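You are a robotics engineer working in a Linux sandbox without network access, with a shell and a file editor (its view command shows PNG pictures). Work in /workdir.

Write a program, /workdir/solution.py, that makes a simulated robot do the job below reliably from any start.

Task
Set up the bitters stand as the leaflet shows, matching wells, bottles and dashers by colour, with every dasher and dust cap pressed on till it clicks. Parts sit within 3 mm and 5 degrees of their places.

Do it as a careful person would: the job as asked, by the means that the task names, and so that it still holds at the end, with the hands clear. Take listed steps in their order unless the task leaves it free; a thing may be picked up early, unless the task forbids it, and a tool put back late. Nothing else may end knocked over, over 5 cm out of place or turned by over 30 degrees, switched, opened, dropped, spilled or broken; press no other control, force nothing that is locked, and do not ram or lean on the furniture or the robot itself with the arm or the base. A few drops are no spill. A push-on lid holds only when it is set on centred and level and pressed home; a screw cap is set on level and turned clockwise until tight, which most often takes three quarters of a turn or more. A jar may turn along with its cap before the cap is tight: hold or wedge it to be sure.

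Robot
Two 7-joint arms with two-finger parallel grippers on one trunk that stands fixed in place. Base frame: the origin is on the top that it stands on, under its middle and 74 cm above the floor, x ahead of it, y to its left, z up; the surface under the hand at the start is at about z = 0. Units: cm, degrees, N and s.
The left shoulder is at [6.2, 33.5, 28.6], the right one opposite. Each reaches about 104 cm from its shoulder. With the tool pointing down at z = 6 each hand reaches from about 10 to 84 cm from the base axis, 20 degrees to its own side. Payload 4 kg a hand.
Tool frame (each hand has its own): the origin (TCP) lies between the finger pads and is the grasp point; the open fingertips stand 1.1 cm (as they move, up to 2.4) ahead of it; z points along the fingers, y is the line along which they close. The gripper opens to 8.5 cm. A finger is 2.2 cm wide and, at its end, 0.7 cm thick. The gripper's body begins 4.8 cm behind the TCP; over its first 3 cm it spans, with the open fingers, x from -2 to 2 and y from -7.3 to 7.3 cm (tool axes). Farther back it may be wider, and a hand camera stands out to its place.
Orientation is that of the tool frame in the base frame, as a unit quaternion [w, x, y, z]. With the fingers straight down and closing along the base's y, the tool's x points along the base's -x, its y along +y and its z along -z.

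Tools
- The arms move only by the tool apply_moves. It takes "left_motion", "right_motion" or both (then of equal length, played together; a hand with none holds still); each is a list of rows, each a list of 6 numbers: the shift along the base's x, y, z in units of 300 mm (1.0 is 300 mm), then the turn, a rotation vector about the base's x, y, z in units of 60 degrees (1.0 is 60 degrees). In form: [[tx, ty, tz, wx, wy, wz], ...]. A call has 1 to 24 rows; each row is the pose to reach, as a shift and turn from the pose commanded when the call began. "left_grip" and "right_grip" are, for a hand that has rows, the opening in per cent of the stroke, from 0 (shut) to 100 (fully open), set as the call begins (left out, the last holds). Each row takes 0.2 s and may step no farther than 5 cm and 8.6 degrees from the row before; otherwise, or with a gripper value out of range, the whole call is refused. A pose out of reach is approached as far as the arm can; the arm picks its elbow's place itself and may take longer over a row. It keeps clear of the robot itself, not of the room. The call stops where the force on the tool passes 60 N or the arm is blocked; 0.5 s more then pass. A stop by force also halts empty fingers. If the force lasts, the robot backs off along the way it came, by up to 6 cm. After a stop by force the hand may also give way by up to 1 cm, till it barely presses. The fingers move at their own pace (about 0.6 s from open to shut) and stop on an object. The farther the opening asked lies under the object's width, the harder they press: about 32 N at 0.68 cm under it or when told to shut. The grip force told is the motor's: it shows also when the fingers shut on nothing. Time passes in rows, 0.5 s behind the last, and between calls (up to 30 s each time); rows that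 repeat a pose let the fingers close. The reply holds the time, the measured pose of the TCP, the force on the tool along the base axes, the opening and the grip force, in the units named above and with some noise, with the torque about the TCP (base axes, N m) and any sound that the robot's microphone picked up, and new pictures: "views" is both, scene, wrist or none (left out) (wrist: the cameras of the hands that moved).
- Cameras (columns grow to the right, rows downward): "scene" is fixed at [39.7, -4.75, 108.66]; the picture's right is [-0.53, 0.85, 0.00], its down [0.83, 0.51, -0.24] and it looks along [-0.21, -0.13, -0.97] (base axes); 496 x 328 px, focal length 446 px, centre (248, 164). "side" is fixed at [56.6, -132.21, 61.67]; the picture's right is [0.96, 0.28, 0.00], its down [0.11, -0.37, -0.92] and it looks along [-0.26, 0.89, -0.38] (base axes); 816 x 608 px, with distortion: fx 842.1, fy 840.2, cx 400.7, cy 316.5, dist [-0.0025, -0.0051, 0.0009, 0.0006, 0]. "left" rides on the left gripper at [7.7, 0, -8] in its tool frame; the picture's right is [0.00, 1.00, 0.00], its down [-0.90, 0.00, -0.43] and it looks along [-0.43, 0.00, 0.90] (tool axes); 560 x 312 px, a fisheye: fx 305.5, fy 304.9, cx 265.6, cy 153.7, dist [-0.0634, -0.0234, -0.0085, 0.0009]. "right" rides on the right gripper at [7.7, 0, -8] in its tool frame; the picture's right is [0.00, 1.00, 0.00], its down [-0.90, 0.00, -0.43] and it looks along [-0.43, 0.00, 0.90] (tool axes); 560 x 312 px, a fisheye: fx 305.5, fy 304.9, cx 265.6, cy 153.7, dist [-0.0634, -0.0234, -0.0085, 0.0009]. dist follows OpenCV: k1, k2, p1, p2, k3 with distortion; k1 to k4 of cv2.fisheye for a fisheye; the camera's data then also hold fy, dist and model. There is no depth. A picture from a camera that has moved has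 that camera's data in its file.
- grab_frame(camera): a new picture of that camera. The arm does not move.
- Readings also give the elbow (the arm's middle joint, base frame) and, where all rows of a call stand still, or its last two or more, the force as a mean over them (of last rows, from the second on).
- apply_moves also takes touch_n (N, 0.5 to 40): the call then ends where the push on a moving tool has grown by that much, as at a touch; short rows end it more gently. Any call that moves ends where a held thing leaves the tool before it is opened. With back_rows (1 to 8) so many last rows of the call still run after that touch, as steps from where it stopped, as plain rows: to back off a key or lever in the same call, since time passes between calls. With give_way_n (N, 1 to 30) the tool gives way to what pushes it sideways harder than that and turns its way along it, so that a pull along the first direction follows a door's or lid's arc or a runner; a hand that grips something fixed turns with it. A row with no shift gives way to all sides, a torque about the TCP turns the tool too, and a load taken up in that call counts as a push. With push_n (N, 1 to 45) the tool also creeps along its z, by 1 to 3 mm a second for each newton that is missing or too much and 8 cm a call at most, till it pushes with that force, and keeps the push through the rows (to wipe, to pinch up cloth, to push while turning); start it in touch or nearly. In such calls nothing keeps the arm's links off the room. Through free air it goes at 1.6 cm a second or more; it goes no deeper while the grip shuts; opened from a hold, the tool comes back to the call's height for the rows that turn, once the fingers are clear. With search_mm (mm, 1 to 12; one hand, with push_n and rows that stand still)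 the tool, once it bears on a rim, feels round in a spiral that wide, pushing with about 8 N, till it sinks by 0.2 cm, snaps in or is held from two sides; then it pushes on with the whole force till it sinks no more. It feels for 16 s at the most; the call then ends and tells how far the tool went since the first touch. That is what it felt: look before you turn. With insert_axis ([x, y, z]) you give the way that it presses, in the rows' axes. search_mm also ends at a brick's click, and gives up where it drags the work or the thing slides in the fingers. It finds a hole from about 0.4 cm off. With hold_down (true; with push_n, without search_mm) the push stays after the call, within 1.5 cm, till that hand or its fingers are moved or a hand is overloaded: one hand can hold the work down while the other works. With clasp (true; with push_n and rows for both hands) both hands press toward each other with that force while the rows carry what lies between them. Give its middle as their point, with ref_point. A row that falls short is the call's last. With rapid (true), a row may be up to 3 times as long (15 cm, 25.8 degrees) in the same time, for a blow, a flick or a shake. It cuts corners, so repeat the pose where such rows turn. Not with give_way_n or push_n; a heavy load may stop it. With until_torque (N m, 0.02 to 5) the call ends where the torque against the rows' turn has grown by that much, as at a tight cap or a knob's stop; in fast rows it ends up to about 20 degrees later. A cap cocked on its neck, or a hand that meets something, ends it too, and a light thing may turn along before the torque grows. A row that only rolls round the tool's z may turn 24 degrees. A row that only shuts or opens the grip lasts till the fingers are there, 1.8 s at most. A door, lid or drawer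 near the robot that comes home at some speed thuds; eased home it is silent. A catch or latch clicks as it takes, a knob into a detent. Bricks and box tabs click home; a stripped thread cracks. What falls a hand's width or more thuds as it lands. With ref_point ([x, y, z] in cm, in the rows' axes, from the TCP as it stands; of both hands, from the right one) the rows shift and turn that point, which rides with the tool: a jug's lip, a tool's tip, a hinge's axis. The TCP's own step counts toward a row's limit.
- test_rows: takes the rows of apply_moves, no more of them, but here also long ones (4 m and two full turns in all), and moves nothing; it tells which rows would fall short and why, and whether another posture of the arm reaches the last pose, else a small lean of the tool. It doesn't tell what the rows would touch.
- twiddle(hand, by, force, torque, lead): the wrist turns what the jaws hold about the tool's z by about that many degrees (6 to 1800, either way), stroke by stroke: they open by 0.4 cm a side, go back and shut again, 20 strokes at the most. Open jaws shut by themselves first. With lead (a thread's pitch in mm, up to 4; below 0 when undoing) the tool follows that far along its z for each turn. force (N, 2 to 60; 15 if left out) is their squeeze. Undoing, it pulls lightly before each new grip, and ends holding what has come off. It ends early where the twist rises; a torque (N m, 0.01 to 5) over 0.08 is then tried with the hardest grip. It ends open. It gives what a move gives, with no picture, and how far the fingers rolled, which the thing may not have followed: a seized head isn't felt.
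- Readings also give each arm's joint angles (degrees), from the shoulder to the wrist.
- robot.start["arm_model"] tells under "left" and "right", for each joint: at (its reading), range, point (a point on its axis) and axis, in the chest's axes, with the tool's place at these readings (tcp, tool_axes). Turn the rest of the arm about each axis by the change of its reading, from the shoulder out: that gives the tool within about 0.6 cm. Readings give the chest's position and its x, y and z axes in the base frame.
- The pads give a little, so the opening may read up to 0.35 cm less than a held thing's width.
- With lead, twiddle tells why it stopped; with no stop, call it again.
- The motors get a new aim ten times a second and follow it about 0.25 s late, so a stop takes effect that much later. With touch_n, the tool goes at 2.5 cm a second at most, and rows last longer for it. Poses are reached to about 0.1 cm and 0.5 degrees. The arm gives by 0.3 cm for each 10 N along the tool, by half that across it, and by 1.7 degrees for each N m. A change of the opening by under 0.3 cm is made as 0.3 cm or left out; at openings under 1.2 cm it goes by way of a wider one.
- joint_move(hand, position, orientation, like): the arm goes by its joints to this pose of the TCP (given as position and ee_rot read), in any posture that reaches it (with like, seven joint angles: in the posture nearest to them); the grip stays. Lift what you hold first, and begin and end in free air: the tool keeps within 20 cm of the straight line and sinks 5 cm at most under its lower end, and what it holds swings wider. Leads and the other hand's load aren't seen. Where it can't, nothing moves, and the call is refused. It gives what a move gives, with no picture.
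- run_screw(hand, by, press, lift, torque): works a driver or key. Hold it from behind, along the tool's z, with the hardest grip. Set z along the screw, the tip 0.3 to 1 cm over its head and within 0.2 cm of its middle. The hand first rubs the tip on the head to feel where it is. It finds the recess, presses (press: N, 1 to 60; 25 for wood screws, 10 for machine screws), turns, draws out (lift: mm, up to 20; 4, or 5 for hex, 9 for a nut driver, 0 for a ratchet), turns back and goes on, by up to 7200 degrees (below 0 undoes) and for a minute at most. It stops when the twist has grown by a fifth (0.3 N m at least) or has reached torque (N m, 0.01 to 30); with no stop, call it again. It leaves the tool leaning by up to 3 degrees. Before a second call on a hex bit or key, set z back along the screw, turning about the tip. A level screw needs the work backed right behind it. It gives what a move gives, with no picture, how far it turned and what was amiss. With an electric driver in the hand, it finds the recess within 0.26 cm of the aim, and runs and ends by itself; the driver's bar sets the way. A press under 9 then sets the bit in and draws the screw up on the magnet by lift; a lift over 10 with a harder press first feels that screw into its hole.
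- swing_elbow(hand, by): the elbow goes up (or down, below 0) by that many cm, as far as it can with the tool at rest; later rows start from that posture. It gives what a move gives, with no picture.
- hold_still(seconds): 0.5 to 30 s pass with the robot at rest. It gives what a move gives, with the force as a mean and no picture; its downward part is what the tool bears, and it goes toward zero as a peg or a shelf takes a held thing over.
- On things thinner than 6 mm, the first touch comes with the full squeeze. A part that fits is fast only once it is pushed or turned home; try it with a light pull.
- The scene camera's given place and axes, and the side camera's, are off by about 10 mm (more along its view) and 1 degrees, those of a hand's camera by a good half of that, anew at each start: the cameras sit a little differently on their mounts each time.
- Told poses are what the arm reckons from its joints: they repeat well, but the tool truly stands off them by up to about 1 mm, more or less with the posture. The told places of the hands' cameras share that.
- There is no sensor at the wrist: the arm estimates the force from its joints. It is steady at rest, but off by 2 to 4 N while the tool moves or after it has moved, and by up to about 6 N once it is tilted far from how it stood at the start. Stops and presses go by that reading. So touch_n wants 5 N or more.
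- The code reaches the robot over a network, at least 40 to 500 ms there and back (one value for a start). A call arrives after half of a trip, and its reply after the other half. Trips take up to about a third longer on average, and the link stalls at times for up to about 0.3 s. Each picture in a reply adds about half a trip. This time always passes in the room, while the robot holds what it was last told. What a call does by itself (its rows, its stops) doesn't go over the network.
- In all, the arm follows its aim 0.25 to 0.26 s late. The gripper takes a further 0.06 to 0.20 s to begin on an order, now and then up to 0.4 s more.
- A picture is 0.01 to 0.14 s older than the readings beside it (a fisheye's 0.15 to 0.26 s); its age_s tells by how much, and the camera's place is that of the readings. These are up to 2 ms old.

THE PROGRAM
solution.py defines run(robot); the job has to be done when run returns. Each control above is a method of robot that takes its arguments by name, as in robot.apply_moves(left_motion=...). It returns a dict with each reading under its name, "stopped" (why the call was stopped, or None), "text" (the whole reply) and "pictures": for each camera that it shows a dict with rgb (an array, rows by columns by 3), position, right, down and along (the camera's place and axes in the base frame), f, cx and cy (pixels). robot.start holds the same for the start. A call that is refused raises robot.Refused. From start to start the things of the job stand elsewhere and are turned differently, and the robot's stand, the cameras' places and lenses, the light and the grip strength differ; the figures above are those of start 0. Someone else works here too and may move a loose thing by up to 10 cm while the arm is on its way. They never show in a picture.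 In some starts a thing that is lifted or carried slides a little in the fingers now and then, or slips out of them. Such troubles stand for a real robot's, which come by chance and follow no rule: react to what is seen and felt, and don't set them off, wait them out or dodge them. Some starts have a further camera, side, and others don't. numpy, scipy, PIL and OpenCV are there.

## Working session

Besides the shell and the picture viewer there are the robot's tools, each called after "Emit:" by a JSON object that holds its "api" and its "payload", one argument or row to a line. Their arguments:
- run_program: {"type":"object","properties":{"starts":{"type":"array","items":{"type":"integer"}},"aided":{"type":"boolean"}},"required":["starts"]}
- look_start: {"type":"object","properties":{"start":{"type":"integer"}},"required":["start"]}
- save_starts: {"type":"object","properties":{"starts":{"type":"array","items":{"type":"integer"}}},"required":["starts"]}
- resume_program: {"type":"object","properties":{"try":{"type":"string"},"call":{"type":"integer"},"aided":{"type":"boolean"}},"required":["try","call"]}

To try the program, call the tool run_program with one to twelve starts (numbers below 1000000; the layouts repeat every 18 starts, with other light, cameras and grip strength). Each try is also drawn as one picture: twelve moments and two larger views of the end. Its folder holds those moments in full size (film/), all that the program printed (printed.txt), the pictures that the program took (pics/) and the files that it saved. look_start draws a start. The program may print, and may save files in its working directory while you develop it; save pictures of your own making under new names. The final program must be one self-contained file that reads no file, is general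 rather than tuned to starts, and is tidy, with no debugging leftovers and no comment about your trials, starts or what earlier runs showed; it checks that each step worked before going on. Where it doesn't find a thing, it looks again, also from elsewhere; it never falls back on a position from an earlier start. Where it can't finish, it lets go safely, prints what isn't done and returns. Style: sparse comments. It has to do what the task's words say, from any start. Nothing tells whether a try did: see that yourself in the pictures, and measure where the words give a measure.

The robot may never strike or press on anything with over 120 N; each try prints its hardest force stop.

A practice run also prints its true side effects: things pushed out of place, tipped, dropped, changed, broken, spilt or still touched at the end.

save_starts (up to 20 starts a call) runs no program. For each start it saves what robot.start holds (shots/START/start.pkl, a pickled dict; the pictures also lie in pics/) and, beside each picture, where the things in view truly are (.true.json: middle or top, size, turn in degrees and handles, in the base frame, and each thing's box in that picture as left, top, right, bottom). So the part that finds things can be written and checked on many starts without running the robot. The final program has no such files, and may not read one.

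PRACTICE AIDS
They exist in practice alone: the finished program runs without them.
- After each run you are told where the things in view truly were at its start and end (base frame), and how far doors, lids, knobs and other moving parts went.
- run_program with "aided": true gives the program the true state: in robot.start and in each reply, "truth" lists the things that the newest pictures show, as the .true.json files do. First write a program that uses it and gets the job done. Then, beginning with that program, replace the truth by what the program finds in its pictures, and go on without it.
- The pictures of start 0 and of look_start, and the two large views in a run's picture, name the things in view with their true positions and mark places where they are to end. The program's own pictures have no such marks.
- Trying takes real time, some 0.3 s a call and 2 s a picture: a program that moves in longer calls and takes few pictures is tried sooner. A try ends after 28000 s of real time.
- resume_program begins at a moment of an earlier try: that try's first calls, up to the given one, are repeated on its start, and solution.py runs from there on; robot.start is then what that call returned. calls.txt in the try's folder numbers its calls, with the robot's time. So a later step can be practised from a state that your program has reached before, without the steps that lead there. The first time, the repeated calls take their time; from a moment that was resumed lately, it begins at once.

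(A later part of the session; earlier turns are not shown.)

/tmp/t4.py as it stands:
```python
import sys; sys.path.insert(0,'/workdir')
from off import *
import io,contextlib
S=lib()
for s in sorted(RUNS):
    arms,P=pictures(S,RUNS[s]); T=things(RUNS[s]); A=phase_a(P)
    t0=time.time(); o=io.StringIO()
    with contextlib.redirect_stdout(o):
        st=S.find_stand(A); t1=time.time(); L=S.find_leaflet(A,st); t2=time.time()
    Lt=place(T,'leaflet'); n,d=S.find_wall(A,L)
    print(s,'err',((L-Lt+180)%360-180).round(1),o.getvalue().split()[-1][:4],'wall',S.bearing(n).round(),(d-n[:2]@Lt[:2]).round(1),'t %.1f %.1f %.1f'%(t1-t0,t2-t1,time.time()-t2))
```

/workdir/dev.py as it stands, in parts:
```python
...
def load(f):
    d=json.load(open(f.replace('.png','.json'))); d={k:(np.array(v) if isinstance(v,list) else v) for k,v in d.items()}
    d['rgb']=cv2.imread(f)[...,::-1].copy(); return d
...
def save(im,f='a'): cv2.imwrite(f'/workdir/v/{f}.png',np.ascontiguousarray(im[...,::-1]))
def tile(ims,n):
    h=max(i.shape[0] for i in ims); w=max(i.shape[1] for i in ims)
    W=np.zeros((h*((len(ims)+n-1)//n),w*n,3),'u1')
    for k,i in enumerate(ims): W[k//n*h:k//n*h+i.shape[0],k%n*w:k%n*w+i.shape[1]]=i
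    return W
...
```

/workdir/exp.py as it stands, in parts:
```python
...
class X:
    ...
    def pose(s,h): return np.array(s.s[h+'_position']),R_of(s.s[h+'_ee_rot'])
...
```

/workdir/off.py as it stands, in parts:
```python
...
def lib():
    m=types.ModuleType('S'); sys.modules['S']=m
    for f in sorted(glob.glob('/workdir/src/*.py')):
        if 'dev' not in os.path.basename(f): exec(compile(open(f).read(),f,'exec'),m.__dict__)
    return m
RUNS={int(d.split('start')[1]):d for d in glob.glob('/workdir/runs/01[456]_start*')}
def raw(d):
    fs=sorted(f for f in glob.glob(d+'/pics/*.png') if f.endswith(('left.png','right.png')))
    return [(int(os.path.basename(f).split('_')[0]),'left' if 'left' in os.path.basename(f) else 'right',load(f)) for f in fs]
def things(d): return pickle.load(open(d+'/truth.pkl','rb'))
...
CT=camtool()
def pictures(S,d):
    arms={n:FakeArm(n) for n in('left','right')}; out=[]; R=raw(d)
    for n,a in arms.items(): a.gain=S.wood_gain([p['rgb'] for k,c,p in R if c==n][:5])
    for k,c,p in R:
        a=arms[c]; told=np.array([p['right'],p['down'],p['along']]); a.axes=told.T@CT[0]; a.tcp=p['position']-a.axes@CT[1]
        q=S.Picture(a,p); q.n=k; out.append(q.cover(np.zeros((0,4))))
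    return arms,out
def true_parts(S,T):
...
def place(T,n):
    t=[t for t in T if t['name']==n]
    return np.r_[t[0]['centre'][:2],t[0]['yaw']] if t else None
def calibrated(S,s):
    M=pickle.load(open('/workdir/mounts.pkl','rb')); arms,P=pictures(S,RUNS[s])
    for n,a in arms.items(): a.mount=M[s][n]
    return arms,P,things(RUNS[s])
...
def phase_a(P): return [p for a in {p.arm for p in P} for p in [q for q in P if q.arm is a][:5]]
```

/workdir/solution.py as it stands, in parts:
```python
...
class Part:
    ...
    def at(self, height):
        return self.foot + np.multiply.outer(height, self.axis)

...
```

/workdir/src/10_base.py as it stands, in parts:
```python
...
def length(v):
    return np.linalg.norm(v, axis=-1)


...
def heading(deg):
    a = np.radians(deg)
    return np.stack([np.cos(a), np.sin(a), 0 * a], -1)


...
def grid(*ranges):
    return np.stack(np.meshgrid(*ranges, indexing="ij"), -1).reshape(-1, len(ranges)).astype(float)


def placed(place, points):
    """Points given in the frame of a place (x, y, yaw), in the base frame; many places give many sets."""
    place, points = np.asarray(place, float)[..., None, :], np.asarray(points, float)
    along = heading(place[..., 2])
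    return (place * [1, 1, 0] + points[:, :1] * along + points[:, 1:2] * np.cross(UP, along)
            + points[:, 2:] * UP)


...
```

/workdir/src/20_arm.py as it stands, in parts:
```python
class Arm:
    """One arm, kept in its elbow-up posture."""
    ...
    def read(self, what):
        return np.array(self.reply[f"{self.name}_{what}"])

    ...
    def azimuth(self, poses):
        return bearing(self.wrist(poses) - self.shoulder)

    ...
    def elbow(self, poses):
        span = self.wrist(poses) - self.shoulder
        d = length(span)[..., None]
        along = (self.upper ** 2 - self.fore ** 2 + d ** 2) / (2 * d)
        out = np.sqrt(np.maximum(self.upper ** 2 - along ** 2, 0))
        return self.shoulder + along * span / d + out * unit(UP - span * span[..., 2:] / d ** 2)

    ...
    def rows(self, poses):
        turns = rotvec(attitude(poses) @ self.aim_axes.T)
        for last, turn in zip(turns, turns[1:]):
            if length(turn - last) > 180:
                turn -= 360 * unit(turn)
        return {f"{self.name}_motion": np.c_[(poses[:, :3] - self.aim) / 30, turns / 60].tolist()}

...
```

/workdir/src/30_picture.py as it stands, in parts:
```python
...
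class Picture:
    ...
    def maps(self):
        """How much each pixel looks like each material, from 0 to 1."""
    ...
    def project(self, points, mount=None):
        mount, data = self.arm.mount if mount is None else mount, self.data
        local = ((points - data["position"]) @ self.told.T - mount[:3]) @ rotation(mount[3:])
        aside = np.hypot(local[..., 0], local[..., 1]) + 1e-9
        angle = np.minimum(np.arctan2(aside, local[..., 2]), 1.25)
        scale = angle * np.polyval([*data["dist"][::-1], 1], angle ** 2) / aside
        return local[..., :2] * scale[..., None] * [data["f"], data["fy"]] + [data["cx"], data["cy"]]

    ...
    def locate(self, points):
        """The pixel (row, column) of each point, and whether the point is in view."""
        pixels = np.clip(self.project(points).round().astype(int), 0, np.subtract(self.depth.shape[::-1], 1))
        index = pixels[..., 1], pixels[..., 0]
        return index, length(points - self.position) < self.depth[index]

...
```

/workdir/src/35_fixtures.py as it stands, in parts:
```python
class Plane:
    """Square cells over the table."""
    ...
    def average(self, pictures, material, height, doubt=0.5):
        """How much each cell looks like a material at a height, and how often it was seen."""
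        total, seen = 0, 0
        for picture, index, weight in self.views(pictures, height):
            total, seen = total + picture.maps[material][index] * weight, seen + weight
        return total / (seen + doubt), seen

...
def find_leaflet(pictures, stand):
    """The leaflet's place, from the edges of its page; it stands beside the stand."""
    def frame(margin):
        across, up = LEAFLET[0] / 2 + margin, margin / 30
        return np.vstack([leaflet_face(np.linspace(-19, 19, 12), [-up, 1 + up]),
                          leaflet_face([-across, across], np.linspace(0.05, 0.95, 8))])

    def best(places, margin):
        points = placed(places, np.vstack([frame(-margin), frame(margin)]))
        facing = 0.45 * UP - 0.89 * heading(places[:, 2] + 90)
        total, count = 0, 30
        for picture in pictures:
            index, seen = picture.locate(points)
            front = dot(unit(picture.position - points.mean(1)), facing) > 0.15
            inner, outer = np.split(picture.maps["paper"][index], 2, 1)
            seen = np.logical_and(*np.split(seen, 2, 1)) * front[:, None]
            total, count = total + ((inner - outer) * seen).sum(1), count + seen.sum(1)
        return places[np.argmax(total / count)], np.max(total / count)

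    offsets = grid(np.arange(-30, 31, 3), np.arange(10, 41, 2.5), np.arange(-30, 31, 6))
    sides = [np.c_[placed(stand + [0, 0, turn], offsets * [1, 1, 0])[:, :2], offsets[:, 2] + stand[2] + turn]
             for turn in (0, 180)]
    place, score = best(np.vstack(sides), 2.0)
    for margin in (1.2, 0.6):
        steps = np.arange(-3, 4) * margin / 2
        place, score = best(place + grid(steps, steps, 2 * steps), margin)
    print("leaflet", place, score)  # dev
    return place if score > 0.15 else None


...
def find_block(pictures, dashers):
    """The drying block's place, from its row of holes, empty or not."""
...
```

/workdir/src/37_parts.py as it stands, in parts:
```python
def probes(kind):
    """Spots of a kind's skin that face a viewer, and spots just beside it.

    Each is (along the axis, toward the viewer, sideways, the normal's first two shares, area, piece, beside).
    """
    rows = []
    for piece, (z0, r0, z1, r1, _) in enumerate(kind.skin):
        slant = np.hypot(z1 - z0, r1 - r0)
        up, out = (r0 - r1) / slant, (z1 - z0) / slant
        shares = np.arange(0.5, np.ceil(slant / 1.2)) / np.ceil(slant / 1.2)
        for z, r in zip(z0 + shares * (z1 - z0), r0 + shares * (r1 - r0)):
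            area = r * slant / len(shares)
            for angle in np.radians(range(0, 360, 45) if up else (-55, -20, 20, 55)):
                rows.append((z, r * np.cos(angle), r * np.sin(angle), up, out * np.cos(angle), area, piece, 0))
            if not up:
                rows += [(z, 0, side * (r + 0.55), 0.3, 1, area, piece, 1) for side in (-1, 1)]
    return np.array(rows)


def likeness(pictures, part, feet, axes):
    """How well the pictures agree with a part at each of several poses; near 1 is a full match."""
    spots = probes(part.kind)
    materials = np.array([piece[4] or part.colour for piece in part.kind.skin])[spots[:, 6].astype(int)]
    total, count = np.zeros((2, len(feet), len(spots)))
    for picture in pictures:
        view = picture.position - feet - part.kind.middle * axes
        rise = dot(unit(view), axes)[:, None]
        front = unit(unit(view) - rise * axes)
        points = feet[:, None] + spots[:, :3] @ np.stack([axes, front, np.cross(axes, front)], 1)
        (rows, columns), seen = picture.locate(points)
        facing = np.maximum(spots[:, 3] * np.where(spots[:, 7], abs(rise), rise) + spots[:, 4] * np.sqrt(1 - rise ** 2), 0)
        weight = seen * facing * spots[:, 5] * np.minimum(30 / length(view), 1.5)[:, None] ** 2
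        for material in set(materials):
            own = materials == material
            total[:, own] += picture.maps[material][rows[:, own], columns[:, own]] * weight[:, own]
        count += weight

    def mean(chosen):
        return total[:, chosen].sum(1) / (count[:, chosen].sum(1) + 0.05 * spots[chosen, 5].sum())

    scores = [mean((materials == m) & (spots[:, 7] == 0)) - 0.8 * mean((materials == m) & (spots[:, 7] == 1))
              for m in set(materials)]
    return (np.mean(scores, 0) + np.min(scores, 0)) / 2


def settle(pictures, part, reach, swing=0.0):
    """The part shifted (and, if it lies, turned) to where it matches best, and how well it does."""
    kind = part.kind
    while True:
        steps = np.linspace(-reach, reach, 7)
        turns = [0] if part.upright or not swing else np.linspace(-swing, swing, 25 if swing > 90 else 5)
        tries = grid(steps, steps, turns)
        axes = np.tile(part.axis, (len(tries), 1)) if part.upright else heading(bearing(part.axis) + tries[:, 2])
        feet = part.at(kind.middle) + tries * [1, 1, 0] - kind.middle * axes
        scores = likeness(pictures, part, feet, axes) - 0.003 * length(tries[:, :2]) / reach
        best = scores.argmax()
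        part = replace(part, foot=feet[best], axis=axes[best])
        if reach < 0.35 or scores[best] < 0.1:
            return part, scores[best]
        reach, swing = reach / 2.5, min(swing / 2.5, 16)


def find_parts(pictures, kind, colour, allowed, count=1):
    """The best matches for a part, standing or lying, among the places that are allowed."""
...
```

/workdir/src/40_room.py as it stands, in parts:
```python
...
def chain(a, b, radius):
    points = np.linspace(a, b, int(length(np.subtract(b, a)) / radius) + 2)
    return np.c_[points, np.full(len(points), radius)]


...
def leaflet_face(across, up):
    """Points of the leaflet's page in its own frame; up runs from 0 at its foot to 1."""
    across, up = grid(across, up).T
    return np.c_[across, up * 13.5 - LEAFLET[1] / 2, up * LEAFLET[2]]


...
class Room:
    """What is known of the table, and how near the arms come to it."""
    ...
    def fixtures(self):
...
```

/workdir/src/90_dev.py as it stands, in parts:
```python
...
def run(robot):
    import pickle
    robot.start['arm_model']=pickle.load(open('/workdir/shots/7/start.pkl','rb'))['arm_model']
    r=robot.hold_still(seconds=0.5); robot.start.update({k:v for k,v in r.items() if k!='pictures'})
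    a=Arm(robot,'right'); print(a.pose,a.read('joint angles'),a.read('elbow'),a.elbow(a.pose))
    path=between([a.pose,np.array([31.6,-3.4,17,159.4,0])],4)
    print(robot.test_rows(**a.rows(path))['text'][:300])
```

```bash
cd /workdir && cat > /tmp/t5.py <<'E'
import sys; sys.path.insert(0,'/workdir')
from off import *
S=lib(); ims=[]
for s in (26,29,19):
    arms,P=pictures(S,RUNS[s]); T=things(RUNS[s]); A=phase_a(P)
    L=place(T,'leaflet'); pts=S.placed(L,S.leaflet_face(np.linspace(-21,21,15),np.linspace(0,1,8)))
    A=sorted(A,key=lambda p:-p.locate(pts)[1].sum())[:2]
    for p in A:
        im=np.clip(p.rgb,0,255).astype('u1').copy()
        for q in p.project(pts)[p.locate(pts)[1]]: cv2.circle(im,q.astype(int),1,(0,255,255),-1)
        ims+=[cv2.resize(im,None,fx=.6,fy=.6),cv2.resize(np.repeat((p.maps['paper']*255).astype('u1')[...,None],3,2),None,fx=.6,fy=.6)]
save(tile(ims,4))
E
python3 /tmp/t5.py
```

```text
(no output)
```

View /workdir/v/a.png

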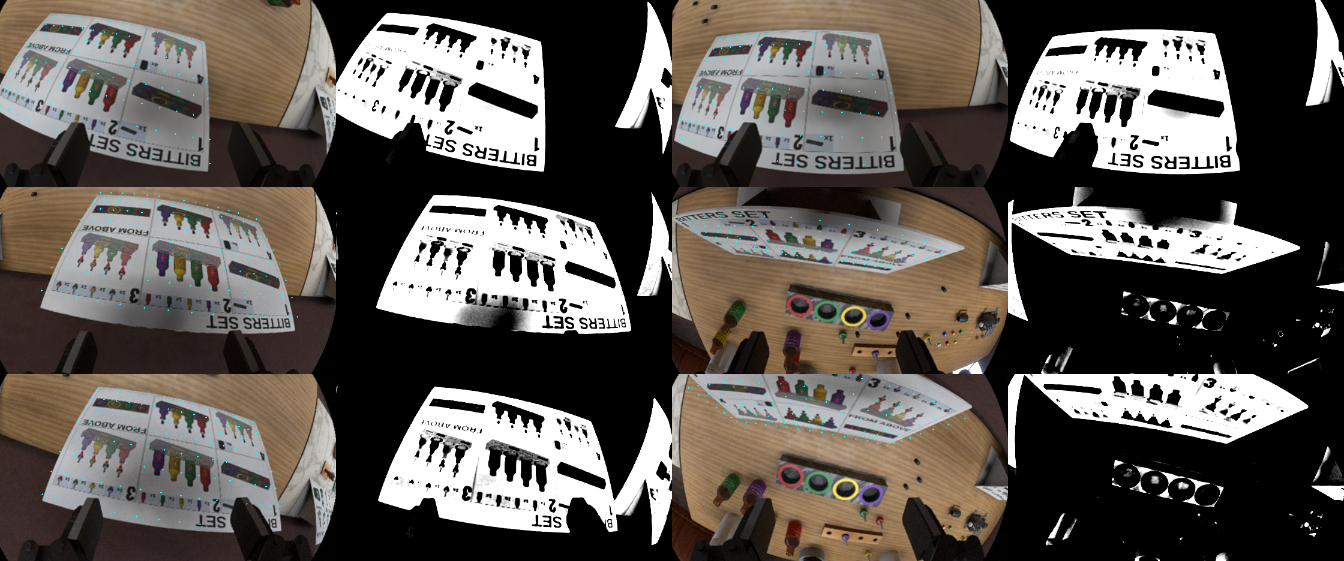

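```bash
cd /workdir && python3 - <<'E'
import re
f='src/35_fixtures.py'; s=open(f).read()
s=s.replace("""        place, score = best(place + grid(steps, steps, 2 * steps), margin)""","""        place, _ = best(place + grid(steps, steps, 2 * steps), margin)""")
s=s.replace("return place if score > 0.15 else None","return place if score > 0.25 else None")
open(f,'w').write(s)
E
python3 /tmp/t4.py | cut -c1-60 | head -20
cat > /tmp/t6.py <<'E'
import sys; sys.path.insert(0,'/workdir')
from off import *
import io,contextlib
S=lib()
starts=[int(a) for a in sys.argv[1:]] or sorted(RUNS)
for s in starts:
    arms,P,T=calibrated(S,s); TP=true_parts(S,T)
    room=S.Room(list(arms.values())); room.stand=place(T,'bitters stand'); room.leaflet=place(T,'leaflet')
    def cover():
        balls=np.vstack([room.fixtures()]+[p.balls() for p in room.parts]+[S.chain(a.shoulder*[1,1,0],a.shoulder,5.0) for a in room.arms])
        for p in P: p.cover(balls)
        return balls
    t0=time.time(); o=io.StringIO(); msg=[]
    with contextlib.redirect_stdout(o):
        for kind in (S.BOTTLE,S.DASHER,S.CAP):
            if kind is S.CAP:
                room.block=S.find_block(P,[p for p in room.parts if p.kind is S.DASHER and p.upright and p.foot[2]>.3])
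                B=place(T,'drying block'); msg.append('block %s'%(None if room.block is None else ((room.block-B+90)%180-90).round(1)))
            balls=cover(); low=balls[balls[:,2]-balls[:,3]<4]
            allowed=lambda spot:(S.length(low[:,:2]-spot[:2])-low[:,3]).min()>-0.2
            for c in (S.COLOURS if kind is not S.CAP else ['black']):
                found=S.find_parts(P,kind,c,allowed,4 if kind is S.CAP else 1)
                room.parts+=found
    for q in TP:
        c=[p for p in room.parts if p.kind is q.kind and p.colour==q.colour]
        if not c: msg.append(f'MISSING {q}'); continue
        p=min(c,key=lambda p:S.length(p.at(p.kind.middle)-q.at(q.kind.middle))); e=S.length(p.at(p.kind.middle)-q.at(q.kind.middle)); a=np.degrees(np.arccos(min(1,p.axis@q.axis)))
        if e>0.3 or a>5: msg.append(f'{q} {q.foot.round(1)} err {e:.2f} {a:.0f}')
    print(s,'t %.0f'%(time.time()-t0),len(TP),len(room.parts),'; '.join(msg))
    if len(starts)<3: print(o.getvalue())
E
timeout 550 python3 /tmp/t6.py 26
```

```text
18 err [-0.   0.  -0.2] 0.60 wall 49.0 16.7 t 0.8 1.1 0.0
19 err [-0.1 -0.1  2.2] 0.46 wall 6.0 11.9 t 0.8 1.1 0.0
20 err [-0.3 -0.3 -0.2] 0.44 wall -0.0 16.6 t 0.8 1.1 0.0
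21 err [ 0.5 -0.7  0.4] 0.53 wall -1.0 16.2 t 0.8 1.1 0.0
22 err [-0.1 -0.4  0.6] 0.69 wall -0.0 16.3 t 0.7 0.9 0.0
23 err [-0.5 -1.3  0.6] 0.55 wall -0.0 16.4 t 0.6 0.9 0.0
24 err [ 0.1 -0.4 -1. ] 0.50 wall 1.0 21.2 t 0.8 1.3 0.0
25 err [-0.1  0.4  0.6] 0.42 wall 1.0 24.9 t 0.7 0.9 0.0
26 err [ 0.2 -1.  -1.6] 0.38 wall 0.0 13.4 t 0.6 0.8 0.0
27 err [ 0.  -0.6  0.8] 0.72 wall -0.0 15.1 t 0.6 0.9 0.0
28 err [ 0.2  0.9 -0.8] 0.55 wall 94.0 14.1 t 0.7 0.9 0.0
29 err [-0.7 -1.4 -0.4] 0.31 wall -1.0 15.0 t 0.7 0.9 0.0
30 err [-0.3 -0.4 -1.2] 0.57 wall -0.0 19.6 t 0.7 0.8 0.0
31 err [ 0.4  0.3 -1.4] 0.66 wall -1.0 14.7 t 0.7 0.8 0.0
32 err [0.2 0.1 0.4] 0.58 wall -1.0 20.6 t 0.7 0.9 0.0
33 err [-0.2 -0.2 -0.6] 0.57 wall -1.0 13.6 t 0.7 0.8 0.0
34 err [ 0.4 -0.6 -0.4] 0.67 wall -0.0 16.7 t 0.7 1.1 0.0
35 err [ 0.4  0.4 -0.2] 0.57 wall 89.0 13.0 t 0.9 0.9 0.0
26 t 9 12 12 block [-0.2 -0.3 -3. ]; black dust cap [ 37.8 -38.3   0. ] err 10.25 0; yellow dasher [ 27.4 -43.6   1.3] err 0.36 2; black dust cap [ 45.3 -32.9   0. ] err 5.19 0
   bottle red [18.4 12. ] [np.float64(0.84)] 0.32
   bottle red [ 23.6 -57.6] [np.float64(0.03)] 0.04
   bottle red [ 20.4 -25.2] [np.float64(0.16)] 0.19
   bottle green [34.  28.4] [np.float64(0.66)] 0.26
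   bottle green [ 29.2 -62.4] [np.float64(0.04)] 0.09
   bottle green [26.  -4.4] [np.float64(0.04)] 0.07
   bottle green [55.2 69.6] [np.float64(0.02)] 0.17
   bottle yellow [18.8 33.6] [np.float64(0.79)] 0.33
   bottle yellow [ 24.  -62.8] [np.float64(0.05)] 0.05
   bottle yellow [ 28.8 -44.4] [np.float64(0.06)] 0.2
   bottle yellow [25.6 -4. ] [np.float64(-0.01)] 0.04
   bottle purple [34.4 16. ] [np.float64(0.77)] 0.33
   bottle purple [ 24.  -14.4] [np.float64(0.06)] 0.22
   dasher red [ 18.8 -26. ] [np.float64(0.68), np.float64(0.61)] 0.45
   dasher red [ 22.4 -58.8] [np.float64(0.1), np.float64(0.1)] 0.18
   dasher red [ 54.8 -70. ] [np.float64(0.08), np.float64(0.09)] 0.12
   dasher red [-10.   18.4] [np.float64(0.05), np.float64(0.05)] 0.14
   dasher green [25.2 -4. ] [np.float64(0.81), np.float64(0.75)] 0.5
   dasher green [ 28.  -64.4] [np.float64(0.17), np.float64(0.16)] 0.28
   dasher yellow [ 22.4 -64.4] [np.float64(0.16), np.float64(0.15)] 0.22
   dasher yellow [ 28.  -45.6] [np.float64(0.25), np.float64(0.23)] 0.69
   dasher yellow [ 27.6 -65.6] [np.float64(0.08), np.float64(0.07)] 0.2
   dasher yellow [23.6 -3.6] [np.float64(0.22), np.float64(0.22)] 0.29
   dasher yellow [30.8 28.8] [np.float64(0.16), np.float64(0.17)] 0.22
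   dasher purple [ 22.8 -14.8] [np.float64(0.78), np.float64(0.75)] 0.52
   dasher purple [ 28.8 -53.2] [np.float64(0.09), np.float64(0.08)] 0.14
block [ 23.9 -30.4  86. ] 0.6
   dust cap black [ 36.4 -27.6] [np.float64(0.85)] 0.75
   dust cap black [ 45.2 -32.8] [np.float64(0.73)] 0.62
   dust cap black [ 42.  -29.2] [np.float64(0.76)] 0.64
   dust cap black [ 38.  -38.4] [np.float64(0.69)] 0.58
   dust cap black [ 51.6 -64. ] [np.float64(0.34)] 0.75
   dust cap black [ 55.2 -28.4] [np.float64(0.48)] 0.89
   dust cap black [57.6 12.8] [np.float64(0.34)] 0.88
   dust cap black [ 36.4 -57.2] [np.float64(0.58)] 0.55
   dust cap black [ 36.  -62.4] [np.float64(0.46)] 0.49
   dust cap black [54.  64.4] [np.float64(0.48)] 0.71
   dust cap black [ 2.4 30.4] [np.float64(0.74)] 0.78
```

```bash
cd /workdir && cat > /tmp/t7.py <<'E'
import sys; sys.path.insert(0,'/workdir')
from off import *
S=lib()
class R: pass
for s in range(18):
    r=R(); r.start=pickle.load(open(f'shots/{s}/start.pkl','rb')); o=[]
    for n in('left','right'):
        a=S.Arm(r,n); e=a.elbow(a.pose)-a.shoulder; q2=np.degrees(np.arctan2(e@S.heading(a.azimuth(a.pose)),e[2]))
        o.append(f"{a.pose[:4].round().astype(int)} az{a.azimuth(a.pose):.0f} q{a.read('joint angles').round().astype(int)} q2c {q2:.0f} de {S.length(a.read('elbow')-a.elbow(a.pose)):.0f}")
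    print(s,' | '.join(o).replace('  ',' ').replace('  ',' '))
print(a.upper,a.fore,a.hand,a.sense,r.start['arm_model']['right']['axis'][0])
E
python3 /tmp/t7.py; grep -n "joint_move\|swing" -r runs/0*/calls.txt | head -5; sed -n 1,25p runs/015_start26/calls.txt | cut -c1-150
```

```text
0 [46 1 36 0] az-39 q[ 18 33 -41 59 21 94 127] q2c 28 de 8 | [ 43 -46 33 0] az-19 q[ 25 15 58 92 -13 80 -146] q2c 10 de 8
1 [54 9 29 0] az-27 q[ 11 35 -30 66 17 83 141] q2c 32 de 7 | [ 49 -36 26 0] az-4 q[ 36 27 60 93 -24 74 -151] q2c 19 de 13
2 [46 4 36 0] az-37 q[ 32 26 -8 64 3 91 141] q2c 25 de 2 | [ 47 -38 29 0] az-6 q[ 38 23 65 94 -21 77 -150] q2c 15 de 12
3 [46 3 36 0] az-38 q[ 37 26 0 62 0 91 143] q2c 26 de 0 | [ 42 -35 26 360] az-3 q[119 -45 79 106 44 86 132] q2c 9 de 29
4 [37 8 33 0] az-40 q[ 25 13 -18 89 4 79 137] q2c 12 de 2 | [ 45 -30 27 360] az5 q[-46 41 -88 96 41 85 134] q2c 14 de 24
5 [45 11 27 0] az-30 q[ 8 24 -33 87 13 73 138] q2c 21 de 7 | [ 50 -21 26 360] az16 q[-18 33 -56 85 28 77 140] q2c 23 de 14
6 [40 22 30 0] az-18 q[-39 29 -84 98 29 80 130] q2c 9 de 18 | [ 44 -12 30 360] az29 q[ 6 22 -34 85 12 77 140] q2c 19 de 6
7 [45 11 30 0] az-30 q[ 2 24 -42 83 16 78 136] q2c 20 de 8 | [ 40 -23 35 360] az17 q[-39 18 -74 90 18 85 144] q2c 7 de 11
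8 [46 3 25 0] az-38 q[ 24 30 -21 79 11 73 134] q2c 29 de 5 | [ 41 -36 34 360] az-5 q[114 -38 75 96 36 94 141] q2c 5 de 25
9 [50 31 29 0] az-3 q[-36 30 -61 86 26 79 154] q2c 19 de 14 | [ 37 -8 33 360] az40 q[ 26 13 -16 89 4 79 138] q2c 12 de 2
10 [41 20 34 0] az-21 q[ -3 11 -28 89 5 81 154] q2c 9 de 3 | [ 48 -25 28 360] az11 q[-31 34 -69 89 32 80 140] q2c 19 de 17
11 [37 -7 35 0] az-53 q[ 24 38 -62 62 34 97 104] q2c 27 de 14 | [ 40 -41 33 0] az-13 q[ 54 22 94 97 -23 85 -137] q2c 5 de 16
12 [54 -6 31 0] az-39 q[ 34 47 -15 34 11 99 137] q2c 47 de 3 | [ 37 -39 33 360] az-12 q[104 -41 67 102 38 96 141] q2c 1 de 29
13 [45 11 25 0] az-30 q[ 8 24 -31 90 13 70 138] q2c 21 de 7 | [ 47 -26 31 360] az9 q[-36 35 -78 86 34 87 138] q2c 16 de 19
14 [40 23 30 0] az-18 q[-39 26 -81 98 26 79 134] q2c 8 de 16 | [ 44 -15 32 360] az27 q[ -3 19 -40 86 13 79 142] q2c 15 de 7
15 [37 -4 28 0] az-50 q[ 53 25 5 78 -2 76 132] q2c 25 de 1 | [ 45 -47 26 0] az-19 q[ 10 19 41 97 -13 70 -146] q2c 16 de 7
16 [36 10 35 0] az-38 q[ 22 11 -18 87 3 83 139] q2c 10 de 2 | [ 46 -28 32 360] az7 q[-40 33 -78 87 32 86 142] q2c 14 de 18
17 [41 21 28 0] az-20 q[ -9 13 -35 99 8 70 152] q2c 11 de 5 | [ 43 -17 31 360] az24 q[-10 18 -45 90 13 77 144] q2c 13 de 7
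42.08496287274115 31.43909349838191 30.950016155084636 1.0 [0.0, 0.0, 1.0]
runs/010_start9/calls.txt:3:3 10.9 s joint_move
runs/010_start9/calls.txt:4:4 14.8 s joint_move
runs/010_start9/calls.txt:5:5 27.7 s joint_move
runs/010_start9/calls.txt:6:6 34.6 s joint_move
runs/010_start9/calls.txt:7:7 36.6 s joint_move
1 0.9 s apply_moves
2 2.0 s apply_moves
3 3.1 s apply_moves
4 3.3 s grab_frame
5 6.9 s apply_moves
6 7.1 s grab_frame
7 10.7 s apply_moves
8 10.9 s grab_frame
9 14.5 s apply_moves
10 14.7 s grab_frame
11 16.9 s apply_moves
12 17.1 s grab_frame
13 20.7 s apply_moves
14 20.9 s grab_frame
15 24.5 s apply_moves
16 24.7 s grab_frame
17 28.4 s apply_moves
18 28.6 s grab_frame
19 28.9 s test_rows
20 32.4 s apply_moves
21 35.8 s apply_moves
22 36.1 s test_rows
23 40.4 s apply_moves
24 40.6 s grab_frame
25 40.9 s test_rows
```

```bash
cd /workdir && for r in 005 006 007 009 010 011; do echo $r $(ls runs/${r}_start9/pics | grep png | grep -v "^000" | tr '\n' ' '); done; cat > /tmp/t8.py <<'E'
import sys; sys.path.insert(0,'/workdir')
from off import *
for r in ('005','006','007'):
    for k,c,p in raw(f'runs/{r}_start9'):
        told=np.array([p['right'],p['down'],p['along']]); ax=told.T@CT[0]; print(r,k,c,(p['position']-ax@CT[1]).round(1))
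E
python3 /tmp/t8.py | tail -50
```

```text
005 037_right.png 039_right.png 041_right.png 044_right.png 046_right.png 048_right.png 051_right.png 053_right.png 057_right.png 071_right.png 073_right.png 075_right.png 078_right.png 080_right.png 082_right.png 085_right.png 087_right.png 091_right.png
006 035_right.png 040_right.png 046_right.png 052_right.png 058_right.png 063_right.png 071_right.png 078_right.png 083_right.png 090_right.png 103_right.png
007
009
010
011
005 37 right [43.1 22.5 16.9]
005 39 right [43.  22.5 16.9]
005 41 right [43.1 22.5 16.9]
005 44 right [43.1 22.5 16.9]
005 46 right [43.1 22.5 16.8]
005 48 right [43.1 22.5 16.8]
005 51 right [43.2 22.6 16.8]
005 53 right [43.2 22.6 16.4]
005 57 right [43.  22.4 23.8]
005 71 right [43.2 22.5 20.9]
005 73 right [43.2 22.5 20.9]
005 75 right [43.2 22.5 20.9]
005 78 right [43.2 22.5 20.9]
005 80 right [43.2 22.5 20.8]
005 82 right [43.2 22.5 20.8]
005 85 right [43.2 22.5 20.6]
005 87 right [43.2 22.6 20.2]
005 91 right [43.  22.3 23.7]
006 35 right [43.  22.5 18.7]
006 40 right [43.1 22.5 16.9]
006 46 right [43.  22.7 18.2]
006 52 right [42.8 22.6 18.2]
006 58 right [43.  22.2 18.2]
006 63 right [43.3 22.5 18.2]
006 71 right [42.5 23.  18.2]
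006 78 right [42.2 22.6 18.2]
006 83 right [43.  22.6 18.2]
006 90 right [42.8 22.4 24.5]
006 103 right [46.9  6.5  5.7]
007 0 left [49.6 31.4 29.1]
007 0 right [36.6 -8.3 32.5]
```

```bash
cd /workdir && python3 - <<'E'
from off import *
fs=['006_start9/pics/035_right','005_start9/pics/037_right','005_start9/pics/057_right','005_start9/pics/071_right','005_start9/pics/091_right','006_start9/pics/103_right']
ims=[]
for f in fs:
    p=load(f'runs/{f}.png'); im=p['rgb'][90:312,155:377]
    ims.append(cv2.resize((255*(im/255.)**.75).astype('u1'),None,fx=2,fy=2,interpolation=cv2.INTER_CUBIC))
save(tile(ims,3))
E
```

```text
(no output)
```

View /workdir/v/a.png

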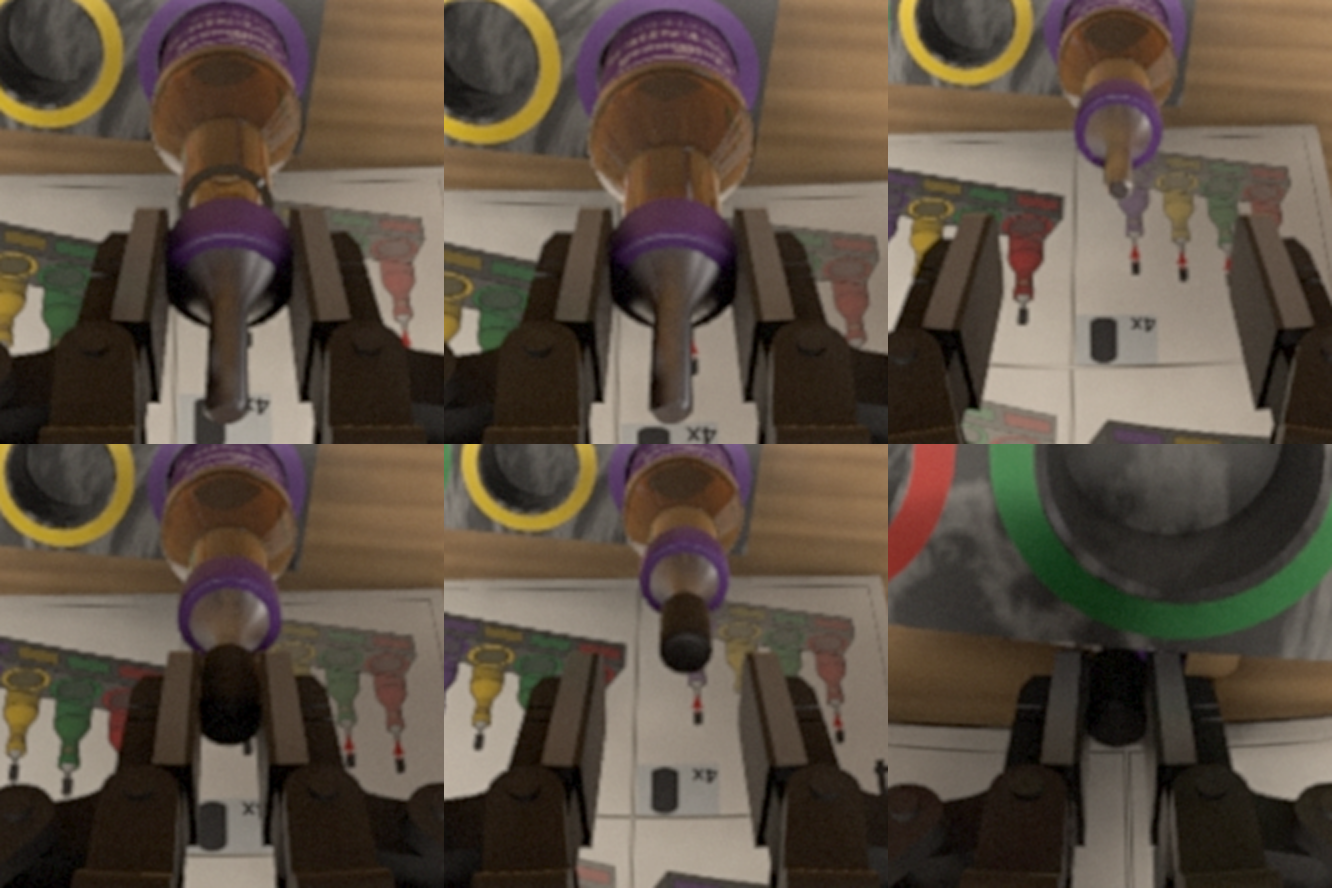

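```bash
cd /workdir && python3 - <<'E'
f='src/37_parts.py'; s=open(f).read()
s=s.replace('''                rows += [(z, 0, side * (r + 0.55), 0.3, 1, area, piece, 1) for side in (-1, 1)]
''','''                rows += [(z, 0, side * (r + 0.55), 0.3, 1, area, piece, 1) for side in (-1, 1)]
            elif r0 * r1 == 0:
                rows += [(z + 0.5 * up, -2 * up * up * r * sign, 0, 0, 1, 4 * area, piece, 1) for sign in (-1, 1)]
''') if False else s
old=s[s.index('        for material in set(materials):\n            own'):s.index('def settle')]
new='''        for material in set(materials):
            own = materials == material
            total[:, own] += picture.maps[material][rows[:, own], columns[:, own]] * weight[:, own]
        count += weight

    def mean(chosen):
        return total[:, chosen].sum(1) / (count[:, chosen].sum(1) + 0.05 * spots[chosen, 5].sum())

    scores = [mean((materials == m) & (spots[:, 7] == 0)) - 0.8 * mean((materials == m) & (spots[:, 7] == 1))
              for m in set(materials)]
    return (np.mean(scores, 0) + np.min(scores, 0)) / 2


'''
open(f,'w').write(s)
E
cat > /tmp/t9.py <<'E'
import sys; sys.path.insert(0,'/workdir')
from off import *
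S=lib(); ims=[]
for s in (26,35,18):
    arms,P,T=calibrated(S,s); TP=true_parts(S,T)
    room=S.Room(list(arms.values())); room.stand=place(T,'bitters stand'); room.leaflet=place(T,'leaflet'); room.block=place(T,'drying block'); room.parts=[p for p in TP if p.kind is not S.CAP]
    balls=np.vstack([room.fixtures()]+[p.balls() for p in room.parts]+[S.chain(a.shoulder*[1,1,0],a.shoulder,5.0) for a in room.arms])
    for p in P: p.cover(balls)
    pl=S.Plane(0.4); w,seen=pl.average(P,'wood',0,0.1); b,_=pl.average(P,'black',1.05)
    im=np.dstack([b,w,np.clip(seen/6,0,1)*.6]); im=(im*255).astype('u1')[::-1,::-1]
    ims.append(cv2.resize(im,None,fx=1.5,fy=1.5))
save(tile(ims,3))
E
python3 /tmp/t9.py
```

```text
(no output)
```

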